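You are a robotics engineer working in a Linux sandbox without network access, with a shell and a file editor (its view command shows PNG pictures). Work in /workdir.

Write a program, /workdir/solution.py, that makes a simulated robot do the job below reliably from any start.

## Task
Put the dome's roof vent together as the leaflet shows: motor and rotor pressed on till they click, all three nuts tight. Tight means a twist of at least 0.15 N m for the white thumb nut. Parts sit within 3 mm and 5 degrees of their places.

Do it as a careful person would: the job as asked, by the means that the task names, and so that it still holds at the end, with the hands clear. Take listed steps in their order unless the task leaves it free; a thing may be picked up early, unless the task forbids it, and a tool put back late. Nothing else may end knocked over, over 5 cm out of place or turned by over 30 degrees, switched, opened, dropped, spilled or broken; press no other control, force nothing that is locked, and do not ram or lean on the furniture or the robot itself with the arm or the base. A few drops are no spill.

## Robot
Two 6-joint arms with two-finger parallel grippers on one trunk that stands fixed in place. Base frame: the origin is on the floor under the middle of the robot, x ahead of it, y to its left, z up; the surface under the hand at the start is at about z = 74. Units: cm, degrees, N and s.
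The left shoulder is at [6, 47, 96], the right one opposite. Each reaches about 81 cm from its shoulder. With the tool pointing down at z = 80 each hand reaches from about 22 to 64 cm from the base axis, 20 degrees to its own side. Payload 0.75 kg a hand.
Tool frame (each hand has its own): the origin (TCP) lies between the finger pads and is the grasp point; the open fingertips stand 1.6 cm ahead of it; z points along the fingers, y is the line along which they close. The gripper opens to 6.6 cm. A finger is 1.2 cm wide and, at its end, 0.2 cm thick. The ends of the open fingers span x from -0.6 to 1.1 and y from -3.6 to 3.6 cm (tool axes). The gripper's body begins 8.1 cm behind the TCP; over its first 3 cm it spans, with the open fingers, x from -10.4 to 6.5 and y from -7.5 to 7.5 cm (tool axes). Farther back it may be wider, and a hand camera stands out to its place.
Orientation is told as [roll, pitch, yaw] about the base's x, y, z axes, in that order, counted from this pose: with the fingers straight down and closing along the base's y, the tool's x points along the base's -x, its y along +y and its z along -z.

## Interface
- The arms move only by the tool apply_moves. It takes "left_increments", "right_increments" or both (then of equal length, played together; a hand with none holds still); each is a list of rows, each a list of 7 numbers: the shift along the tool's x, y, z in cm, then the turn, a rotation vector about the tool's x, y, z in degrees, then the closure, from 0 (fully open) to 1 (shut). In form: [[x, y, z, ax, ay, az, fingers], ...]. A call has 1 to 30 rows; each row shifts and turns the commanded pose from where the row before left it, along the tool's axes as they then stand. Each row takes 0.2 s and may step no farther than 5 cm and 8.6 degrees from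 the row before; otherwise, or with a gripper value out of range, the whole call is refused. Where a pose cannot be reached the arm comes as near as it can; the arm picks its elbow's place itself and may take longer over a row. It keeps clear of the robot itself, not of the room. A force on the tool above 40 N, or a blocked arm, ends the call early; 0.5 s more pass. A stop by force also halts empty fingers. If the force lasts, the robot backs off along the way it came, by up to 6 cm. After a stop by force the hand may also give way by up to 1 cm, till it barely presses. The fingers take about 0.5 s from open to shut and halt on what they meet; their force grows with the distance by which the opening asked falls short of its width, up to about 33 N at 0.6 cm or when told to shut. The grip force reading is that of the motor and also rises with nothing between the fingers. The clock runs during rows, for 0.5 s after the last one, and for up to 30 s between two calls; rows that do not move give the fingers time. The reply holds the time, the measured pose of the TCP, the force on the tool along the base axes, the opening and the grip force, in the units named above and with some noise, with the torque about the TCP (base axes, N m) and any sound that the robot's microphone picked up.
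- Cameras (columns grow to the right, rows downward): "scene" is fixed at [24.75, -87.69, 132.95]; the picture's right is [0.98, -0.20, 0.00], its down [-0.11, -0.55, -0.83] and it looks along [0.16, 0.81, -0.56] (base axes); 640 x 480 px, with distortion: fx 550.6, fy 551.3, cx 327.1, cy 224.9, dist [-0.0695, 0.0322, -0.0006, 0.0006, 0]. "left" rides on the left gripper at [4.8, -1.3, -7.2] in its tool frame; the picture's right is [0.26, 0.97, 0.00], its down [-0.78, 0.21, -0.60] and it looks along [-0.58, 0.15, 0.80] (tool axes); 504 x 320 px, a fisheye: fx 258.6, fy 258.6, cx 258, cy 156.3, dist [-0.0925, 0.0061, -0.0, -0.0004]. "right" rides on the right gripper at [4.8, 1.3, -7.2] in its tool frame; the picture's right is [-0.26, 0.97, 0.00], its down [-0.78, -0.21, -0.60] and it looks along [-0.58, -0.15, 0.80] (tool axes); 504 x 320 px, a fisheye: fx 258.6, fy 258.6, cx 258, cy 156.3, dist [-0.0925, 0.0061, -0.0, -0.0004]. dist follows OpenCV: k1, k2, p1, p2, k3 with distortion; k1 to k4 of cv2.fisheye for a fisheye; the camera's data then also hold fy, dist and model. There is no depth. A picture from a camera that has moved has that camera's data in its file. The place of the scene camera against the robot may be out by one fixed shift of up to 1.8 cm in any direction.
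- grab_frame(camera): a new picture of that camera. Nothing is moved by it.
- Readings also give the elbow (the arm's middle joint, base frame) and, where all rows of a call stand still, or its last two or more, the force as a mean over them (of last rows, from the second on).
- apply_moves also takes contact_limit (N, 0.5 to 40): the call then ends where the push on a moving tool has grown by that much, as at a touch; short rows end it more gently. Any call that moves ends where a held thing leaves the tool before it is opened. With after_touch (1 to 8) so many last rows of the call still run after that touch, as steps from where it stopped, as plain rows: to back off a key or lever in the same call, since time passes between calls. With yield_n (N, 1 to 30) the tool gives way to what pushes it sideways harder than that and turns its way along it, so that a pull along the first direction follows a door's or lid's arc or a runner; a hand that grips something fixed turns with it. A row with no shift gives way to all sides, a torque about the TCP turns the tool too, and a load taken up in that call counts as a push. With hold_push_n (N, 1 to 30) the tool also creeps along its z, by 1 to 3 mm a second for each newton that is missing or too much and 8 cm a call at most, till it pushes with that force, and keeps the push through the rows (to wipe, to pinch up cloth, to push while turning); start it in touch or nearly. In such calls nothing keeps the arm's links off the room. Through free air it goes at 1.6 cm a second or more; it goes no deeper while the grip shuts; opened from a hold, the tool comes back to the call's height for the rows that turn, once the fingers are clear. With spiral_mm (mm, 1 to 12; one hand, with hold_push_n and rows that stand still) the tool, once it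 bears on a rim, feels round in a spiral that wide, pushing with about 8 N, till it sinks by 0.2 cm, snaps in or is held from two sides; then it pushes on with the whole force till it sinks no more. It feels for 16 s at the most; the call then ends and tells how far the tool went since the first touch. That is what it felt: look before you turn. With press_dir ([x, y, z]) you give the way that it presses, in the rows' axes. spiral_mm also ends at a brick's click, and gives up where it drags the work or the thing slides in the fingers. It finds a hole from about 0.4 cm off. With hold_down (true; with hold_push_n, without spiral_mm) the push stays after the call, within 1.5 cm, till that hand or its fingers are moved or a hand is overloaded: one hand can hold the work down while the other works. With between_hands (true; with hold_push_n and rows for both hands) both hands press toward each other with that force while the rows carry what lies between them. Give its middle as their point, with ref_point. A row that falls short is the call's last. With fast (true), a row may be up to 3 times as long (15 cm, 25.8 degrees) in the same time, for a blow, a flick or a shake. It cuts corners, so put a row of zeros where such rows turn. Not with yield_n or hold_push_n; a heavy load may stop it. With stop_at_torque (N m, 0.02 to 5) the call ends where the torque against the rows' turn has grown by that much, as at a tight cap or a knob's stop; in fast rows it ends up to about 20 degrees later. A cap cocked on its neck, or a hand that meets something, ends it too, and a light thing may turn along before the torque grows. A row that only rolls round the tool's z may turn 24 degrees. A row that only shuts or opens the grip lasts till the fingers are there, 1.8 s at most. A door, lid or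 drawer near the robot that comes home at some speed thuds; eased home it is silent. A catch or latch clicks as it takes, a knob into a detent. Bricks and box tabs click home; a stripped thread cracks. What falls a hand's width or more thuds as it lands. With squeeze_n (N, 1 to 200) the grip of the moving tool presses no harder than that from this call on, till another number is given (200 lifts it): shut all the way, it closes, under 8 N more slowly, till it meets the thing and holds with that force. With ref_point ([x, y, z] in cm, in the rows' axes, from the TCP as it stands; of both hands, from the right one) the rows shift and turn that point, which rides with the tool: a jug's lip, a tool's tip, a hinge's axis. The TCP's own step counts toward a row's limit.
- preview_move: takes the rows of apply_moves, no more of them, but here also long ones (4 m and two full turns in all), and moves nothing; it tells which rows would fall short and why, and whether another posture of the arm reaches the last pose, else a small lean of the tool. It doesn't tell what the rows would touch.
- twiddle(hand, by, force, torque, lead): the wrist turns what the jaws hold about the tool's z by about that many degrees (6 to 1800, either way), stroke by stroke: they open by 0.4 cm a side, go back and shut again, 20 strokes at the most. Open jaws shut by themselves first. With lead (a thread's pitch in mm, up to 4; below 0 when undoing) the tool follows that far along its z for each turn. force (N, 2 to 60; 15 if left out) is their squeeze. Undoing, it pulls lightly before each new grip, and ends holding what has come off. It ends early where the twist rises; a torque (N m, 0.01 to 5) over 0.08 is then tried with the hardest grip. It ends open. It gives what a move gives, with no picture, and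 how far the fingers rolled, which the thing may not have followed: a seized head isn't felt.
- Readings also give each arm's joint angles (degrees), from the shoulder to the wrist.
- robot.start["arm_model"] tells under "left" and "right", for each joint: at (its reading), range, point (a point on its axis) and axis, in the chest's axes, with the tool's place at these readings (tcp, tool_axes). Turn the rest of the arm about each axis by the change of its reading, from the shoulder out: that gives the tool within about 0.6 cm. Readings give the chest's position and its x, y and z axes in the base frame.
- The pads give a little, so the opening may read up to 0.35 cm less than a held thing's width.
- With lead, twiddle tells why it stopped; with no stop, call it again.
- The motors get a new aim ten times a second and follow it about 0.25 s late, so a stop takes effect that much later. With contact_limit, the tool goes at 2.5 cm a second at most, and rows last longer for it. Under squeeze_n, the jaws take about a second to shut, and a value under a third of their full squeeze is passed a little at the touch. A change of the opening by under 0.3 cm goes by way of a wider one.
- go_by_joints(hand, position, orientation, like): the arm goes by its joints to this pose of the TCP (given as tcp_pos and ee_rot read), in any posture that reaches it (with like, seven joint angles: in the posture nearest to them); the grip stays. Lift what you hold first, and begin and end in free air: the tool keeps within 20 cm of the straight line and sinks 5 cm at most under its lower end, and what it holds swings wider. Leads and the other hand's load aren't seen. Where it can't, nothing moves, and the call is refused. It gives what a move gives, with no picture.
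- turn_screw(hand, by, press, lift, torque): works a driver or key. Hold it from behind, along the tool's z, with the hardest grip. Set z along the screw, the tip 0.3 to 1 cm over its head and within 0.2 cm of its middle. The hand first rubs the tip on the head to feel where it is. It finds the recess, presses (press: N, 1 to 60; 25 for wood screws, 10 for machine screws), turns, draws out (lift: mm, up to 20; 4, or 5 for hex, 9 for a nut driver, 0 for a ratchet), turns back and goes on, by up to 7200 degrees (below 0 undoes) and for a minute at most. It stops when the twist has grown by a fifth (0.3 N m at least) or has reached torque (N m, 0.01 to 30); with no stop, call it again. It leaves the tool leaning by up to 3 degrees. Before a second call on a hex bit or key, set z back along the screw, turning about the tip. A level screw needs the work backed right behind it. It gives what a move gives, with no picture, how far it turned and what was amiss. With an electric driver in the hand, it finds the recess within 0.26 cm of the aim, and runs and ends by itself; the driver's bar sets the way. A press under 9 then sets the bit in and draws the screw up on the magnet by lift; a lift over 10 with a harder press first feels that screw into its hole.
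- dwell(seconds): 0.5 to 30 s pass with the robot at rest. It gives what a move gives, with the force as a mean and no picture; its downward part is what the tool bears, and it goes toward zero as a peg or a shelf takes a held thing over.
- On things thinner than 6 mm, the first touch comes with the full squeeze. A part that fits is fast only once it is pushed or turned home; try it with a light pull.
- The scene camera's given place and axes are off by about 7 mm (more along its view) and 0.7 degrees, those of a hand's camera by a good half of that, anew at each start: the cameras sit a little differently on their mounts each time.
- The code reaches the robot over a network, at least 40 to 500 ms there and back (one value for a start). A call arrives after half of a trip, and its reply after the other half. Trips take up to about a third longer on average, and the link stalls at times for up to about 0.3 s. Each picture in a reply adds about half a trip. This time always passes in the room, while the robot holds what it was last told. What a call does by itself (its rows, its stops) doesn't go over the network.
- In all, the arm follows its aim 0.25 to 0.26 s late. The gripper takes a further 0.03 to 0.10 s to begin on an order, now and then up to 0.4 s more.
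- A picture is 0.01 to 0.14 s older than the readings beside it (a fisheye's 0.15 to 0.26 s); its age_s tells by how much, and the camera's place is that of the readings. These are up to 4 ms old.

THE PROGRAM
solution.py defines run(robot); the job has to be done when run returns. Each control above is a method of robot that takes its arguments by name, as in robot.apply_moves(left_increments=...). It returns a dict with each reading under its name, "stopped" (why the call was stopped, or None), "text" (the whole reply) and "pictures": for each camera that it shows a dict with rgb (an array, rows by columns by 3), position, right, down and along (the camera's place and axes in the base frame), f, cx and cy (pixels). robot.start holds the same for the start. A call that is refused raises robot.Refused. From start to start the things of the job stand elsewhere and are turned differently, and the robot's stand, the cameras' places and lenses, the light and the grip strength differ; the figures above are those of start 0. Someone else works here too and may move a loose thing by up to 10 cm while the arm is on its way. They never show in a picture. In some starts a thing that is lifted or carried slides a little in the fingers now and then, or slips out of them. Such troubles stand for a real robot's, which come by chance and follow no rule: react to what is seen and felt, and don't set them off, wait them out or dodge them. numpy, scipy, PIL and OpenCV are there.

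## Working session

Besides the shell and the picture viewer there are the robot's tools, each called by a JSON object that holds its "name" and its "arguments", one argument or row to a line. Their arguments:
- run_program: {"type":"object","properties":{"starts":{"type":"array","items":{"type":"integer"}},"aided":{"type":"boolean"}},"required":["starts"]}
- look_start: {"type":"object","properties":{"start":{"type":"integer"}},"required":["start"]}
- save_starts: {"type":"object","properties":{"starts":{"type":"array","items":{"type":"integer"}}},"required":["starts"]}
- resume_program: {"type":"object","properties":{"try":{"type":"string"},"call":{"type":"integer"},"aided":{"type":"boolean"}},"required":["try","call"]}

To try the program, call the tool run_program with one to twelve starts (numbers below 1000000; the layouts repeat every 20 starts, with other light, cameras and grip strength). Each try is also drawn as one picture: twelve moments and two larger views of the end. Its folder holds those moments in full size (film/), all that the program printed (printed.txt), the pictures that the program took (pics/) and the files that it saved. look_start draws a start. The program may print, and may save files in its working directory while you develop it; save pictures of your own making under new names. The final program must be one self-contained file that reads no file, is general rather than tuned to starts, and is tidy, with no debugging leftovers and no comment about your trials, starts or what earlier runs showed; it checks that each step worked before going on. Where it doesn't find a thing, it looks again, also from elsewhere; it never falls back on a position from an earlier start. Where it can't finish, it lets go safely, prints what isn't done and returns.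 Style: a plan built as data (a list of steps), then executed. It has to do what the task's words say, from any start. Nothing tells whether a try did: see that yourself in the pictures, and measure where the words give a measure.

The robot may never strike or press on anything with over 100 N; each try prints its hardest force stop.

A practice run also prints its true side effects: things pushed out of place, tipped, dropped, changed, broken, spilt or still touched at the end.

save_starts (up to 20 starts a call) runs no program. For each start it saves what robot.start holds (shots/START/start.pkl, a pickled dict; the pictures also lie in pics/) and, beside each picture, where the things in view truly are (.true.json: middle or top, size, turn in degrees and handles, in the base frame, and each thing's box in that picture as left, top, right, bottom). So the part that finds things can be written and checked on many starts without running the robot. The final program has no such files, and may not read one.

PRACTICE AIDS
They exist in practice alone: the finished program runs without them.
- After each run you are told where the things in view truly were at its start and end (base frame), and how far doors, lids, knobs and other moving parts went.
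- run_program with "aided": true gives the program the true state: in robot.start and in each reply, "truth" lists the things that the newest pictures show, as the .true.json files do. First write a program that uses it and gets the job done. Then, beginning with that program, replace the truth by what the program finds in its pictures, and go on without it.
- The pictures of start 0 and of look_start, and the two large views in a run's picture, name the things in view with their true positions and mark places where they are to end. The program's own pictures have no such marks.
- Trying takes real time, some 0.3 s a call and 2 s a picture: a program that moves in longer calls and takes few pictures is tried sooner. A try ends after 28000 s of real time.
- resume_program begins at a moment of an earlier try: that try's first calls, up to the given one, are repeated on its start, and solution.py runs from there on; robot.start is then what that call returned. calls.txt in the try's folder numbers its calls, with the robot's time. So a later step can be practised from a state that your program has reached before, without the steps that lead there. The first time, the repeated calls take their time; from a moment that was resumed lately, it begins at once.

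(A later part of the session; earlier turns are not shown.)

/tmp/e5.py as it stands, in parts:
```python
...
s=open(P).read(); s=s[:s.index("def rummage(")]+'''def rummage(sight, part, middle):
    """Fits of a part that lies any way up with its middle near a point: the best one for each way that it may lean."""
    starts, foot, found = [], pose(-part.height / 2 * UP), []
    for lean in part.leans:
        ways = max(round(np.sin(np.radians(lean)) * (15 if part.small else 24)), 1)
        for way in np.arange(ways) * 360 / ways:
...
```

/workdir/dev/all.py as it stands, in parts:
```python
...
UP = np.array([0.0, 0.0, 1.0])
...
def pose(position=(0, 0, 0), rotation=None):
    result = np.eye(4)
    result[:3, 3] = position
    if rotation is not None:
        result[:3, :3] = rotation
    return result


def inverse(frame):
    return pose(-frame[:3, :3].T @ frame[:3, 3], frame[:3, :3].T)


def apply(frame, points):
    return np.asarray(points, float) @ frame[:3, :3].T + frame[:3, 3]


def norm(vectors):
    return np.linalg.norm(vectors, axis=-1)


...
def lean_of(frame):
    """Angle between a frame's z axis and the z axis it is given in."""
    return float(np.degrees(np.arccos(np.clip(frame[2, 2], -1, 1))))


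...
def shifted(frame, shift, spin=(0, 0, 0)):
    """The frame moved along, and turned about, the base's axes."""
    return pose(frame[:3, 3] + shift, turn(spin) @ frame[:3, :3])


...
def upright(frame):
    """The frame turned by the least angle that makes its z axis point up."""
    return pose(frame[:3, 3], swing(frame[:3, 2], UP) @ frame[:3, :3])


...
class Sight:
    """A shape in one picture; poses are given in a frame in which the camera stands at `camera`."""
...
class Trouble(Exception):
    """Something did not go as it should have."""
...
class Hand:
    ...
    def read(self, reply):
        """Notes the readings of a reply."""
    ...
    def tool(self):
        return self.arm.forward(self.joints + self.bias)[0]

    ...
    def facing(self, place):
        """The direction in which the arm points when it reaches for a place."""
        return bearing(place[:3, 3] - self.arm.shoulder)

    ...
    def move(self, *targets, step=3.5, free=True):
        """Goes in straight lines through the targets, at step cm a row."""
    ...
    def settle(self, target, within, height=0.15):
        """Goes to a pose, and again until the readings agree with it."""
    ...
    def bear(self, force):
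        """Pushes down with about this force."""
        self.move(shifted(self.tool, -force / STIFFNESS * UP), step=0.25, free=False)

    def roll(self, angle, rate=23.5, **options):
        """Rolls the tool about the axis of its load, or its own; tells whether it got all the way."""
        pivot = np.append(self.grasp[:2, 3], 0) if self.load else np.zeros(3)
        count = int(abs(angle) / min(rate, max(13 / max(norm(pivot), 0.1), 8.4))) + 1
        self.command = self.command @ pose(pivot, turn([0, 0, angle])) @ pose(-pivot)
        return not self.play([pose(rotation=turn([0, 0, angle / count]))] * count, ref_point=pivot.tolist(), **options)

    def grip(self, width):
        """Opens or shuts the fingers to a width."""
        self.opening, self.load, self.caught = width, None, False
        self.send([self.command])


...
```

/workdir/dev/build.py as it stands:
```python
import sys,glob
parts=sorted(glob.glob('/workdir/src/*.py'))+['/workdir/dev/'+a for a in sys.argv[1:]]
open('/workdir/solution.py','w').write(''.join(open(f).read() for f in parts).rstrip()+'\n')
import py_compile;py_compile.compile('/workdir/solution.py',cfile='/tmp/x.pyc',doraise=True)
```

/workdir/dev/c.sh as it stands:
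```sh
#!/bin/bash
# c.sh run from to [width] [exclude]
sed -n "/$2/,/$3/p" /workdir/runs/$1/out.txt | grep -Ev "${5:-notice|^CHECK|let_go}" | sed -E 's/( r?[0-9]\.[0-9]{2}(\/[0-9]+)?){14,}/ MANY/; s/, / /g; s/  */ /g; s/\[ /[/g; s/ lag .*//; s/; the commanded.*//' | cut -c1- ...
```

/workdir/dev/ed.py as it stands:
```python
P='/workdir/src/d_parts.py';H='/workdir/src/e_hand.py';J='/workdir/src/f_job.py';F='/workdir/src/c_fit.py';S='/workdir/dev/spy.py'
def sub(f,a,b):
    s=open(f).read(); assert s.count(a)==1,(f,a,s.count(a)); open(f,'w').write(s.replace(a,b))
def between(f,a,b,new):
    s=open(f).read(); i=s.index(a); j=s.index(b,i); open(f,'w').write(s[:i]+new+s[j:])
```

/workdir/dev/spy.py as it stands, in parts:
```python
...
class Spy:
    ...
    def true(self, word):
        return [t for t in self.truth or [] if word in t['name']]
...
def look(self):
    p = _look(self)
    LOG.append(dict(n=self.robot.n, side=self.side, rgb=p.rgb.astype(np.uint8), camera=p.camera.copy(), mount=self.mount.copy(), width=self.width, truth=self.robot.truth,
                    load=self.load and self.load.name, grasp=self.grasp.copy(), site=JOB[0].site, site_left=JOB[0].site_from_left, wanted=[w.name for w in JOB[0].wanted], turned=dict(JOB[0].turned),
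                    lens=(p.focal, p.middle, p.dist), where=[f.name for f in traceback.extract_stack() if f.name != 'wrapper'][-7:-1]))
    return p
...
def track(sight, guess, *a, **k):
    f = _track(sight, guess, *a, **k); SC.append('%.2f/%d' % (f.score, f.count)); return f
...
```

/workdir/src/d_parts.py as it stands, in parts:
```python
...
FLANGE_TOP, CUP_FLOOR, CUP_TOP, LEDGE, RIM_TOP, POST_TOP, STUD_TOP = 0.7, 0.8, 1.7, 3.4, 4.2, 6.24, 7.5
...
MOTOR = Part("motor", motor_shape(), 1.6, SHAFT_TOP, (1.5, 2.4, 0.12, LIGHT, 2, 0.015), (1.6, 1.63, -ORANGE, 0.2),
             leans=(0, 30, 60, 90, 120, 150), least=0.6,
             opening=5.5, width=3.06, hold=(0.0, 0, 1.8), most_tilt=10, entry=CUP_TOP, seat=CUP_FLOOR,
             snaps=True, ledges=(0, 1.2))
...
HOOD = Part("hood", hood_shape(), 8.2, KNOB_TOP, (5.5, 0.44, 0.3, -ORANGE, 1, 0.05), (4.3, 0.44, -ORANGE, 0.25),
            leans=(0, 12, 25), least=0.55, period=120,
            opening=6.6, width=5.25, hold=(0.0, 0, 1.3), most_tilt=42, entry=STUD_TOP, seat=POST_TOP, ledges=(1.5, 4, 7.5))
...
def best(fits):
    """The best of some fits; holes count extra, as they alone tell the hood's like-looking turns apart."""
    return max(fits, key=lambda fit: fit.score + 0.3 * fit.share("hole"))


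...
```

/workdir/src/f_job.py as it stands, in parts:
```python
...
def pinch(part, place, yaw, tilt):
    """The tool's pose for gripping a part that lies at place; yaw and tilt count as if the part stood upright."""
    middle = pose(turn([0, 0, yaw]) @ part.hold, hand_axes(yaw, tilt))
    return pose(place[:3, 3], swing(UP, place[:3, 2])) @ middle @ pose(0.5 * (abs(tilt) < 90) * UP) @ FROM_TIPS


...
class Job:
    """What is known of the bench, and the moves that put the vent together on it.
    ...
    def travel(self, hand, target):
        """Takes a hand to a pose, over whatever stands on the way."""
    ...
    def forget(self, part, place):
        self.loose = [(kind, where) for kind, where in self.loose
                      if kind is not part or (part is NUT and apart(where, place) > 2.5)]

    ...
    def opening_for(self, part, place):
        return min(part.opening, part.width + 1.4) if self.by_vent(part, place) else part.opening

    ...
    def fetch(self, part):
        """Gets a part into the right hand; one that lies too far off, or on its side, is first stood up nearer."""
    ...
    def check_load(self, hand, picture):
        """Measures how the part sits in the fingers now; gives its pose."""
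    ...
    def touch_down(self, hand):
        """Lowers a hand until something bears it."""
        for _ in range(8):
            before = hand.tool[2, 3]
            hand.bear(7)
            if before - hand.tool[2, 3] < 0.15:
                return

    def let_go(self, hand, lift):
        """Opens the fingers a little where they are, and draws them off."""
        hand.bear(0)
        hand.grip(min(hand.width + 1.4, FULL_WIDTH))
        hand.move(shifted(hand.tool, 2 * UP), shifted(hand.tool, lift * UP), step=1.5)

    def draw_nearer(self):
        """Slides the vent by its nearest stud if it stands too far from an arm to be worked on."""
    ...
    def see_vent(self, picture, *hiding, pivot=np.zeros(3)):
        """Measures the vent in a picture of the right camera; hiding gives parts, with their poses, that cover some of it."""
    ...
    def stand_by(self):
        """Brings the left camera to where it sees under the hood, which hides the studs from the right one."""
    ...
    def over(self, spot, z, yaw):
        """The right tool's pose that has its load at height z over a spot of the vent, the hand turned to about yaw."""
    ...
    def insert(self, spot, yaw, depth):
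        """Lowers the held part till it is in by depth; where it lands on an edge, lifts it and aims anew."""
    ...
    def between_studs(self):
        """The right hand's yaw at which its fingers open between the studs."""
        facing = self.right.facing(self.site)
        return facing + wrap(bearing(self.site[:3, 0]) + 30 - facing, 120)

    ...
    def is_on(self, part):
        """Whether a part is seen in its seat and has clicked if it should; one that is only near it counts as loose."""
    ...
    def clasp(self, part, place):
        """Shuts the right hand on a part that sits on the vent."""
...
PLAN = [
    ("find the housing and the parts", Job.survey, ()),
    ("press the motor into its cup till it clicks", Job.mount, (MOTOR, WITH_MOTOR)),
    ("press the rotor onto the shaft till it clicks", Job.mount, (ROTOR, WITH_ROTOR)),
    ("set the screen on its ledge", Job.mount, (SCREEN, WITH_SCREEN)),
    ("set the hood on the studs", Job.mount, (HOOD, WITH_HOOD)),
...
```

```bash
cd /workdir && awk '($1>=60&&$1<=69)||($1>=80&&$1<=87)||($1>=95&&$1<=102)' runs/048_start214/moves.txt | sed 's/, / /g; s/bear\/move//' | cut -c1-170; echo; awk '$1>=34&&$1<=43' runs/042_start164/moves.txt | sed 's/, / /g; s/bear\/move//' | cut -c1-170; grep -l "'pop'" runs/*/moves.txt | tr '\n' ' '
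```

```text
60 186.8 set_on/insert/trim r ents=4 [48.35 -13.95 77.27] [-3.4 7.1 31.4] F [-4.3 -4.3 1.7] T [-0.09 0.08 0.01] w 3.07 32.7 
62 188.2 touch_down/ r ents=2 [48.38 -13.95 77.09] [-3.4 6.9 31.4] F [2.5 2.6 10.4] T [-0.18 0.2 -0.03] w 3.07 33.2 
63 189.2 touch_down/ r ents=2 [48.39 -13.95 77.09] [-3.4 6.9 31.4] F [-6.1 -4.8 11.0] T [-0.14 0.1 -0.05] w 3.07 32.6 
64 190.5 press_home/ r ents=3 [48.41 -13.94 77.08] [-3.3 6.8 31.4] F [-0.7 0.4 13.7] T [-0.21 0.26 -0.03] w 3.07 33.1 
65 192.0 press_home/ r ents=4 [48.42 -13.93 77.09] [-3.3 6.8 31.4] F [-8.2 -6.2 13.1] T [-0.23 0.19 -0.02] w 3.07 32.4 
66 193.6 press_home/ r ents=5 [48.44 -13.9 77.09] [-3.3 6.7 31.4] F [-4.3 -2.7 16.3] T [-0.26 0.24 -0.03] w 3.07 33.1 
67 195.3 press_home/ r ents=5 [48.44 -13.9 77.09] [-3.3 6.7 31.4] F [-10.5 -9.6 14.7] T [-0.08 0.11 0.0] w 3.07 33.1 
68 196.3 comes_along/ r ents=1 [48.41 -13.93 77.18] [-3.4 6.9 31.4] F [-5.9 -3.1 1.5] T [0.01 -0.04 0.0] w 3.07 32.7 
69 198.2 press_home/comes_along/move r ents=6 [48.22 -14.13 77.96] [-3.8 8.3 31.3] F [-0.2 0.0 -5.9] T [0.15 -0.12 -0.04] w 3.07 33.2 
80 208.2 touch_down/ r ents=2 [48.31 -14.16 77.18] [-3.1 6.5 31.2] F [2.9 1.4 5.5] T [-0.2 0.15 0.01] w 3.07 32.5 
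81 209.3 touch_down/ r ents=2 [48.27 -14.14 77.11] [-3.1 6.5 31.3] F [-4.0 -3.3 9.8] T [-0.2 0.02 -0.02] w 3.07 33.1 
82 210.6 press_home/ r ents=3 [48.28 -14.14 77.11] [-3.1 6.4 31.2] F [-4.1 -2.7 12.2] T [-0.25 0.05 -0.05] w 3.07 32.5 
83 212.2 press_home/ r ents=4 [48.31 -14.12 77.1] [-3.1 6.3 31.2] F [-0.4 0.1 14.2] T [-0.35 0.18 -0.05] w 3.07 33.0 
84 213.8 press_home/ r ents=5 [48.32 -14.12 77.1] [-3.1 6.3 31.2] F [-11.2 -9.9 14.5] T [-0.25 0.0 -0.06] w 3.07 33.4 
85 215.5 press_home/ r ents=5 [48.34 -14.1 77.07] [-3.1 6.3 31.2] F [-15.7 -11.1 17.6] T [-0.14 -0.1 -0.07] w 3.07 32.8 
86 216.5 comes_along/ r ents=1 [48.33 -14.1 77.21] [-3.2 6.5 31.2] F [-2.4 -1.4 2.2] T [-0.09 0.13 0.0] w 3.07 32.6 
87 218.4 press_home/comes_along/move r ents=6 [48.15 -14.31 78.0] [-3.5 7.6 31.1] F [3.2 2.1 -4.2] T [0.17 -0.15 -0.01] w 3.07 32.9 
95 226.2 set_on/insert/trim r ents=5 [48.28 -14.21 77.84] [-3.3 6.4 30.9] F [0.9 0.5 6.5] T [-0.08 0.24 0.0] w 3.04 33.0 
97 227.7 touch_down/ r ents=2 [48.25 -14.23 77.47] [-3.3 6.4 30.9] F [0.6 1.0 1.4] T [-0.12 0.16 0.0] w 3.04 32.5 
98 228.7 touch_down/ r ents=2 [48.25 -14.22 77.21] [-3.3 6.4 31.0] F [0.3 -0.5 6.4] T [-0.13 0.19 0.0] w 3.04 32.9 
99 229.8 touch_down/ r ents=2 [48.25 -14.23 77.11] [-3.3 6.5 31.0] F [-1.9 -0.4 6.7] T [-0.09 -0.03 0.0] w 3.04 32.4 {'heard': 'snap'}
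100 230.7 let_go/ r ents=1 [48.23 -14.24 77.13] [-3.4 6.6 31.0] F [2.3 1.2 1.1] T [-0.09 0.08 -0.03] w 3.04 32.6 {'heard': 'pop'}
101 231.7 set_on/let_go/grip r ents=1 [48.24 -14.24 77.12] [-3.4 6.5 31.0] F [3.8 4.2 -0.8] T [-0.13 0.15 0.02] w 4.44 0.2 
102 233.4 set_on/let_go/move r ents=5 [48.13 -14.36 81.28] [-3.7 7.3 30.5] F [2.8 1.3 -4.0] T [0.14 -0.11 0.03] w 4.44 0.0 

34 39.1 set_on/insert/trim r ents=5 [48.55 -14.4 77.38] [-2.6 3.9 27.6] F [-5.3 -4.3 2.6] T [-0.14 0.11 0.0] w 3.04 32.2 
36 40.2 touch_down/ r ents=2 [48.62 -14.36 77.36] [-2.6 3.7 27.8] F [-12.3 -10.1 10.7] T [0.14 -0.06 0.04] w 3.04 32.4 
37 41.4 bear_till_click/ r ents=3 [48.63 -14.36 77.35] [-2.5 3.7 27.9] F [-4.8 -5.4 12.8] T [0.08 0.12 0.03] w 3.04 33.4 
38 42.8 bear_till_click/ r ents=4 [48.64 -14.36 77.34] [-2.5 3.7 28.0] F [-6.1 -4.9 17.6] T [-0.07 0.36 0.07] w 3.04 32.5 
39 44.3 bear_till_click/ r ents=5 [48.65 -14.35 77.34] [-2.4 3.7 28.2] F [-13.5 -11.1 20.3] T [0.09 0.26 0.05] w 3.04 33.2 
40 46.1 bear_till_click/ r ents=6 [48.74 -14.34 77.3] [-2.3 3.6 28.5] F [-20.2 -17.1 22.6] T [0.41 0.07 0.12] w 3.04 32.7 {'heard': 'snap'}
41 46.9 let_go/ r ents=1 [48.77 -14.31 77.29] [-2.2 3.7 28.6] F [-1.3 -2.6 5.0] T [0.47 -0.05 0.06] w 3.04 33.2 
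42 47.9 set_on/let_go/grip r ents=1 [48.76 -14.23 77.35] [-2.3 3.6 28.6] F [1.2 -0.1 1.0] T [-0.06 0.1 0.0] w 4.44 0.0 {'heard': 'pop'}
43 49.4 set_on/let_go/move r ents=5 [48.76 -14.24 81.78] [-2.5 4.5 28.5] F [-1.3 -0.7 -3.5] T [0.08 -0.15 -0.02] w 4.44 0.1 
runs/006_start0/moves.txt runs/042_start164/moves.txt runs/042_start168/moves.txt runs/048_start214/moves.txt 
```

```bash
cd /workdir && cat > dev/t41.py <<'E'
import re,glob,sys
import numpy as np
W=sys.argv[1];out=[]
for d in sorted(glob.glob('/workdir/runs/0[3-9]*')):
    try: txt=open(d+'/out.txt').read(); mv=open(d+'/moves.txt').read().splitlines()
    except: continue
    m=re.search(r'== press the %s.*?(?=\n== |\Z)'%W,txt,re.S)
    if not m: continue
    L=m.group(0).splitlines()
    G=[l for l in L if ' gauge [' in l]
    if not G: continue
    g=G[-1];n=int(g.split()[0])
    sn=[int(l.split()[1]) for l in L if 'snap' in l]
    yy=re.findall(r'y(-?\d+) t(\d+)',g.split('TRUE')[-1])
    if len(yy)<2: continue
    pos=np.array(re.search(r'gauge \[([^]]*)\]',g).group(1).split(),float)
    seq=[]
    for l in mv:
        k=int(l.split()[0])
        if n-1<=k<=(sn[0] if sn else n+8):
            a=re.findall(r'\[([^]]*)\]',l);seq.append((float(a[0].split(',')[2]),float(a[2].split(',')[2])))
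    if not seq: continue
    stall=sum(abs(z-seq[-1][0])<.07 and f>4 for z,f in seq[:-1])
    out.append((stall,d[-12:],(int(yy[0][0])-int(yy[1][0]))%360,pos.tolist(),' '.join('%.2f/%.0f'%(z-seq[-1][0],f) for z,f in seq)))
out.sort(key=lambda o:-o[0])
print(len(out),np.bincount([o[0] for o in out]))
for o in out[:14]+out[14::6]: print(*o)
print(sorted(o[2] for o in out if o[0]==0))
E
python3 dev/t41.py motor; python3 dev/t41.py rotor | head -8
```

```text
53 [50  2  0  0  1]
4 042_start164 358 [0.03, -0.08, 0.9] 0.08/3 0.06/11 0.05/13 0.04/18 0.04/20 0.00/23
1 040_start127 336 [0.07, -0.04, 1.15] 0.32/2 0.06/6 0.00/8
1 040_start138 13 [0.02, -0.01, 1.14] 0.25/3 0.07/6 0.00/8
0 /037_start43 292 [0.02, -0.09, 1.09] 0.26/2 0.00/8
0 /037_start47 341 [0.01, -0.02, 1.21] 0.45/1 0.14/4 0.11/5 0.00/10
0 /037_start53 13 [0.06, -0.06, 1.43] 0.59/2 0.31/3 0.12/5 0.00/6
0 /037_start58 0 [-0.06, -0.02, 1.51] 0.73/8 0.10/5 0.00/16
0 038_start100 322 [-0.04, -0.02, 1.55] 0.71/10 0.70/11 0.00/10
0 038_start101 312 [-0.05, -0.0, 1.57] 0.75/7 0.12/5 0.00/14
0 038_start102 333 [0.08, -0.03, 1.32] 0.49/2 0.09/4 0.00/8
0 038_start105 342 [-0.02, 0.0, 1.55] 0.73/11 0.12/3 0.00/11
0 038_start106 321 [0.06, -0.04, 1.01] 0.22/3 0.00/7
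0 038_start108 310 [0.09, -0.04, 1.19] 0.32/2 0.08/6 0.00/10
0 038_start109 325 [0.06, -0.06, 1.24] 0.38/2 0.11/5 0.00/7
0 038_start110 313 [0.06, -0.09, 1.01] 0.21/2 0.00/8
0 040_start105 342 [0.05, -0.05, 1.13] 0.37/2 0.09/6 0.00/10
0 040_start137 6 [0.04, -0.06, 1.06] 0.27/3 0.00/10
0 041_start144 359 [0.06, -0.05, 0.94] 0.11/5 0.00/11
0 041_start151 18 [-0.01, -0.05, 0.97] 0.12/0 0.00/9
0 042_start165 343 [0.05, -0.03, 0.96] 0.17/2 0.00/8
0 044_start164 359 [0.04, -0.09, 0.91] 0.11/3 0.00/9
[0, 6, 12, 13, 17, 17, 18, 18, 18, 18, 46, 292, 295, 295, 309, 310, 310, 310, 312, 312, 312, 312, 313, 317, 319, 320, 320, 321, 321, 322, 322, 322, 322, 325, 325, 331, 333, 333, 333, 338, 338, 341, 341, 342, 342, 343, 356, 359, 359, 359]
47 [44  3]
1 /037_start58 349 [0.01, -0.03, 3.56] 0.19/3 0.05/5 0.00/-4
1 038_start100 0 [-0.06, 0.05, 3.97] 0.68/9 0.06/4 0.00/16
1 040_start127 7 [0.02, 0.01, 3.73] 0.40/2 0.07/4 0.00/7
0 /037_start43 15 [-0.09, 0.05, 4.0] 0.70/7 0.17/3 0.00/13
0 /037_start47 6 [-0.02, -0.03, 3.41] 0.18/2 0.00/12
0 /037_start53 340 [0.05, -0.01, 3.44] 0.19/4 0.00/12
0 038_start101 359 [-0.01, -0.02, 3.41] 0.12/4 0.00/12
```

```bash
cd /workdir && sed -i "s/pos.tolist(),' '/pos.tolist(),re.search(r' G (.*?) TRUE',g).group(1),' '/; s/^print(sorted.*/print(sorted((float(o[4].strip('[').split(']')[0].split()[2])) for o in out))/" dev/t41.py && python3 dev/t41.py motor | (head -6; tail -1); python3 dev/t41.py rotor | tail -1;  dev/c.sh 042_start168 "== press the rotor" "press_home" 200; grep -n "" runs/048_start214/calls.txt | sed -n '1,3p;90,100p'
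```

```text
53 [50  2  0  0  1]
4 042_start164 358 [0.03, -0.08, 0.9] [0.39 0.04 2.46] [ 0.5 -0.6] 0.08/3 0.06/11 0.05/13 0.04/18 0.04/20 0.00/23
1 040_start127 336 [0.07, -0.04, 1.15] [0.36 0.04 2.59] [ 0.3 -0.3] 0.32/2 0.06/6 0.00/8
1 040_start138 13 [0.02, -0.01, 1.14] [0.6  0.01 2.88] [0.4 0.1] 0.25/3 0.07/6 0.00/8
0 /037_start43 292 [0.02, -0.09, 1.09] [0.26 0.04 2.93] [ 0.4 -0.3] 0.26/2 0.00/8
0 /037_start47 341 [0.01, -0.02, 1.21] [0.28 0.03 2.75] [ 0.7 -0.4] 0.45/1 0.14/4 0.11/5 0.00/10
[2.55, 2.56, 2.59, 2.64, 2.66, 2.66, 2.67, 2.68, 2.69, 2.71, 2.71, 2.72, 2.73, 2.73, 2.73, 2.74, 2.75, 2.75, 2.76, 2.77, 2.78, 2.79, 2.79, 2.8, 2.8, 2.8, 2.8, 2.81, 2.81, 2.81, 2.81, 2.81, 2.82, 2.82, 2.82, 2.83, 2.84, 2.86, 2.87, 2.87, 2.87, 2.88, 2.88, 2.88, 2.89, 3.37, 3.45]
== press the rotor onto the shaft till it clicks
> 39 54.3 take right rotor [34.49 -27.06 74.11] y-2.7 t[-0. 0.]
 49 take True r0.86 r0.86 0.84/112 0.84/96 0.89/79 G [0.4 -0.01 2.74] [0.3 0.2] TRUE [34.1 -28.4 75.0] y-79 t0 | [48.0 -12.9 77.8] y-86 t0 
> 50 68.9 insert [0. 0. 0.] 37.94 0.60
 51 gauge [0.2 -0.12 8.99] y111.7 t[-0.8 0.9] 0.84/80 0.85/117 G [0.4 -0.01 2.75] [0.2 0.2] TRUE [48.0 -12.8 84.0] y-76 t1 | [48.0 -12.9 77.8] y-86 t0 
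 57 gauge [-0.19 0.01 5.31] y112.3 t[0.1 -0. ] 0.85/80 0.83/143 G [0.4 -0. 2.75] [0.2 0.1] TRUE [48.1 -12.6 80.3] y-76 t0 | [48.0 -12.9 77.8] y-86 t0 
 59 gauge [0.02 0. 4.71] y112.0 t[0.3 -0.2] 0.87/80 0.82/158 G [0.4 -0.01 2.74] [0.3 0.1] TRUE [48.1 -13.0 79.7] y-76 t0 | [48.0 -12.9 77.8] y-86 t0 
 61 gauge [-0. 0.02 3.43] y111.8 t[0.2 -0. ] 0.88/80 0.78/199 G [0.4 -0.01 2.74] [0.3 0.2] TRUE [48.0 -12.8 78.3] y-76 t0 | [48.0 -12.9 77.8] y-86 t0 
 67 sits [0.01 -0.02 3.27] y39.7 t[0.1 -0.1] 0.83/285 TRUE [48.0 -12.8 78.3] y-76 t0 | [48.0 -12.9 77.8] y-86 t0 
> 67 85.0 press_home 5.20
1:1 3.1 s apply_moves
2:2 5.0 s apply_moves
3:3 5.2 s grab_frame
90:90 180.9 s grab_frame
91:91 182.7 s apply_moves
92:92 183.0 s grab_frame
93:93 184.0 s apply_moves
94:94 185.0 s apply_moves
95:95 185.2 s grab_frame
96:96 186.8 s apply_moves
97:97 187.0 s grab_frame
98:98 188.2 s apply_moves
99:99 189.2 s apply_moves
100:100 190.5 s apply_moves
```

```bash
cd /workdir/dev && cat > opt.py <<'E'
ATTEMPTS = 1; LAST = 0; FRESH = 214
def survey(self):
    h = self.right; spy = SPY[0]
    def tell(tag): h.look(); print(tag, h.tool[:3, 3], h.force, h.clicks, [(t['centre'], t['foot_top_z'], t['yaw'], t['tilt']) for t in spy.true('motor') + spy.true('housing')])
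    h.opening = 0; h.calibrated = True
    tell('a'); h.bear(8); tell('b'); h.bear(0)
    h.grip(4.2); tell('open'); h.move(shifted(h.tool, 0.7 * UP), step=.3); h.grip(0); tell('regrip')
    for f in (7, 8, 12): h.bear(f); tell('bear')
    h.bear(0); tell('zero')
    if h.clicks <= 0:
        for _ in range(3): h.roll(20, 5); h.bear(8); tell('roll'); h.bear(0)
    h.grip(4.4); tell('end')
PLAN[0] = (PLAN[0][0], survey, ())
E
python3 build.py spy.py opt.py
```

```text
(no output)
```

{"name": "resume_program", "arguments": {
  "try": "048_start214",
  "call": 99,
  "aided": true
}}

```text
start 214: the program ran to its end; ended at 204 s after 22 calls; force stops 0; side effects: none; picture: runs/049_start214/film.png
truly, at the start (base frame, cm): vent housing middle [48.2, -14.2, 77.8], turned -90.0 degrees; insect screen middle [53.2, -34.1, 75.4], turned -89.0 degrees; solar hood middle [50.7, 5.8, 75.0], turned -90.0 degrees; fan motor middle [29.5, -11.5, 75.7], turned -65.0 degrees; fan rotor middle [35.7, -31.8, 75.0], turned -97.0 degrees; white thumb nut middle [30.9, 10.2, 74.8], turned -59.0 degrees; white thumb nut middle [30.3, 3.6, 74.8], turned -110.0 degrees; white thumb nut middle [35.6, -2.0, 74.8], turned -77.0 degrees; vent leaflet middle [72.0, -31.2, 87.3], turned -90.0 degrees; green mosaic pane middle [54.7, -52.9, 79.4], turned 0.0 degrees; brass post middle [40.7, -59.2, 79.8], turned -90.0 degrees; brass post middle [35.7, -59.2, 79.8], turned -90.0 degrees; yellow mosaic pane middle [54.7, -56.5, 79.4], turned 0.0 degrees
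truly, at the end (base frame, cm): vent housing middle [48.0, -14.5, 77.8], turned -90.0 degrees; insect screen middle [53.2, -34.1, 75.4], turned -89.0 degrees; solar hood middle [50.7, 5.8, 75.0], turned -90.0 degrees; fan motor middle [48.0, -14.5, 76.5], turned -39.0 degrees; fan rotor middle [35.7, -31.8, 75.0], turned -97.0 degrees; white thumb nut middle [30.9, 10.2, 74.8], turned -59.0 degrees; white thumb nut middle [30.3, 3.6, 74.8], turned -110.0 degrees; white thumb nut middle [35.6, -2.0, 74.8], turned -77.0 degrees; vent leaflet middle [72.0, -31.2, 87.3], turned -90.0 degrees; green mosaic pane middle [54.7, -52.9, 79.4], turned 0.0 degrees; dome door middle [33.8, 69.4, 100.2], turned to 0.0 degrees (shut 0.0, open 95.0); yellow mosaic pane middle [54.7, -56.5, 79.4], turned 0.0 degrees
truly, parts that move: dome door turns from 0 (shut) to 95 (open) degrees: 0 at the start, 0 to 0 on the way, 0 at the end
end [ 48.53 -13.91  77.14] [-0.5 -0.5  1.1] 1 [([48.0, -14.5, 76.5], [74.7, 78.2], -39.0, 0), ([48.0, -14.5, 77.8], [74.0, 81.5],
The vent is put together.
 real 123 cpu 1
```

```bash
cd /workdir && cat runs/$(ls runs | tail -1)/out.txt | cut -c1-200
```

```text
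[(False, array([ 4.84,  1.33, -7.17])), (True, array([ 4.72, -0.98, -7.66]))]
CHECK 0 0 t 0 real 95 lag [-0.2 -1.7 -0.4 -0.3 -0.4 -0.3  0.2  0.2  0.6  0.3  0.3  0.3]
== find the housing and the parts
a [ 48.38 -13.93  77.11] [-5.1 -4.1 11. ] 0 [([48.0, -14.5, 76.5], [74.7, 78.2], -39.0, 0), ([48.0, -14.5, 77.8], [74.0, 81.5], -90.0, 0)]
b [ 48.45 -13.9   77.1 ] [-6.5 -3.7 19.5] 0 [([48.0, -14.4, 76.5], [74.7, 78.3], -39.0, 0), ([48.0, -14.5, 77.8], [74.0, 81.5], -90.0, 0)]
open [ 48.49 -13.81  77.12] [-1.5 -0.7  2.5] 0 [([48.1, -14.4, 76.4], [74.7, 78.2], -39.0, 0), ([48.0, -14.5, 77.8], [74.0, 81.5], -90.0, 0)]
regrip [ 48.47 -13.86  77.19] [ 8.3  5.9 -0.3] 0 [([48.0, -14.4, 76.5], [74.7, 78.2], -39.0, 0), ([48.0, -14.5, 77.8], [74.0, 81.5], -90.0, 0)]
   ! 10 198.4 apply_moves {'heard': 'snap'}
bear [ 48.49 -13.86  77.14] [-12.4  -9.8  16.8] 1 [([48.0, -14.4, 76.5], [74.7, 78.2], -39.0, 0), ([48.0, -14.5, 77.8], [74.0, 81.5], -90.0, 0)]
bear [ 48.5  -13.86  77.14] [-15.6 -12.2  18.1] 1 [([48.0, -14.4, 76.5], [74.7, 78.2], -39.0, 0), ([48.0, -14.5, 77.8], [74.0, 81.5], -90.0, 0)]
bear [ 48.52 -13.86  77.12] [-6.2 -5.5 23.1] 1 [([48.0, -14.4, 76.5], [74.7, 78.2], -39.0, 0), ([48.0, -14.5, 77.8], [74.0, 81.5], -90.0, 0)]
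zero [ 48.48 -13.85  77.15] [-4.2 -2.2  7.7] 1 [([48.0, -14.4, 76.5], [74.7, 78.2], -39.0, 0), ([48.0, -14.5, 77.8], [74.0, 81.5], -90.0, 0)]
end [ 48.53 -13.91  77.14] [-0.5 -0.5  1.1] 1 [([48.0, -14.5, 76.5], [74.7, 78.2], -39.0, 0), ([48.0, -14.5, 77.8], [74.0, 81.5], -90.0, 0)]
The vent is put together.
```

```bash
cd /workdir/dev && cat > /tmp/e6.py <<'E'
import sys; sys.path.insert(0,'/workdir/dev')
from ed import *
between(J,"    def is_on(","    # nuts",'''    def is_seated(self, part):
        """Whether a part has clicked into its seat or is seen in it; one that is only near it counts as loose."""
        if part.snaps and self.right.clicks > 0:
            return True
        sits = self.sits(part)
        if sits is None:
            return False
        self.forget(part, self.site)
        if norm(sits[:2, 3]) < 0.3 and lean_of(sits) < 4 and abs(sits[2, 3] - part.seat) < 0.35:
            return True
        self.loose.append((part, self.site @ sits))
        return False

    def push(self):
        """Sets the held part down in its seat; one that snaps in is pressed harder till it clicks."""
        hand = self.right
        self.touch_down(hand)
        for force in (8, 12, 15):
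            if hand.load.snaps and hand.clicks <= 0:
                hand.bear(force)

    def comes_along(self):
        """Pulls lightly on the held part; tells whether the housing rose with it."""
        hand, part = self.right, self.right.load
        hand.bear(0)
        hand.settle(shifted(hand.tool, 1.2 * UP), 0.6, 0.25)
        picture = hand.look()
        held = self.check_load(hand, picture)
        sight = Sight(picture, self.vent, covers=[(part.cover, held)])
        hanging = pose(apply(held, -part.seat * UP), self.site[:3, :3])
        fit = best(track(sight, place, [1, 1, 1, 3, 3, 4], 24, tries=3) for place in (self.site, hanging))
        if fit.score < 0.42:
            raise Trouble("the housing was not seen during the pull")
        return (inverse(fit.place) @ held)[2, 3] < part.seat + 0.4

    def press_home(self, part):
        """Takes a fresh grip on a part in its seat and presses it in; where no click is heard, tries it with a pull."""
        hand, yaw = self.right, self.between_studs()

        def seat():
            return upright(self.site @ pose(part.seat * UP))
        hand.opening = self.opening_for(part, seat())
        for lift in (3, 0.2):
            self.see_vent(hand.look(), (part, seat()))
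            hand.settle(shifted(pinch(part, seat(), yaw, 0), lift * UP), 0.1)
        self.clasp(part, seat())
        self.push()
        if hand.clicks <= 0:
            hand.clicks = int(self.comes_along())
            if not hand.clicks:
                self.insert(np.zeros(3), yaw, 0.25)
            self.push()
        self.let_go(hand, 5)
        if hand.clicks <= 0:
            raise Trouble(f"the {part.name} did not click")

    def set_on(self, part):
        """Brings a part to the middle of the vent, pushes it into place and lets go."""
        hand = self.right
        hand.clicks = 0
        self.draw_nearer()
        self.fetch(part)
        yaw = hand.facing(self.site) + 25 if part is HOOD else self.between_studs()
        self.travel(hand, self.over(np.zeros(3), STUD_TOP + 2, yaw))
        if part is HOOD:
            self.stand_by()
        self.insert(np.zeros(3), yaw, 0.25 if part is MOTOR else 0.6)
        self.push()
        self.let_go(hand, 5)
        if not self.is_seated(part):
            raise Trouble(f"the {part.name} was not seen in its seat")

    def mount(self, part, built):
        """Puts a part on the middle of the vent, unless an earlier attempt has left it there, and makes it fast."""
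        if not (self.brought is part and self.is_seated(part)):
            self.set_on(part)
        if part.snaps and self.right.clicks <= 0:
            self.press_home(part)
        self.vent, self.home, self.brought = built, self.site, None
        self.wanted.remove(part)

''')
E
python3 /tmp/e6.py; cat > opt_drop.py <<'E'
ATTEMPTS = 5; LAST = 4; LATE = 0.72
def DROPS(rng):
    global LAST
    LAST = [1, 1, 1, 2, 2, 3, 3, 4][rng.integers(8)]
    return {['motor', 'rotor', 'screen', 'hood'][LAST - 1]: 2}
_seek = Job.seek; SEEKS = [0]
def views(self, hands, _v=Job.views):
    SEEKS[0] += len(hands) == 2
    if SEEKS[0] > 2: raise RuntimeError('end')
    return _v(self, hands)
Job.views = views
E
python3 build.py spy.py drop.py opt_drop.py
```

```text
(no output)
```

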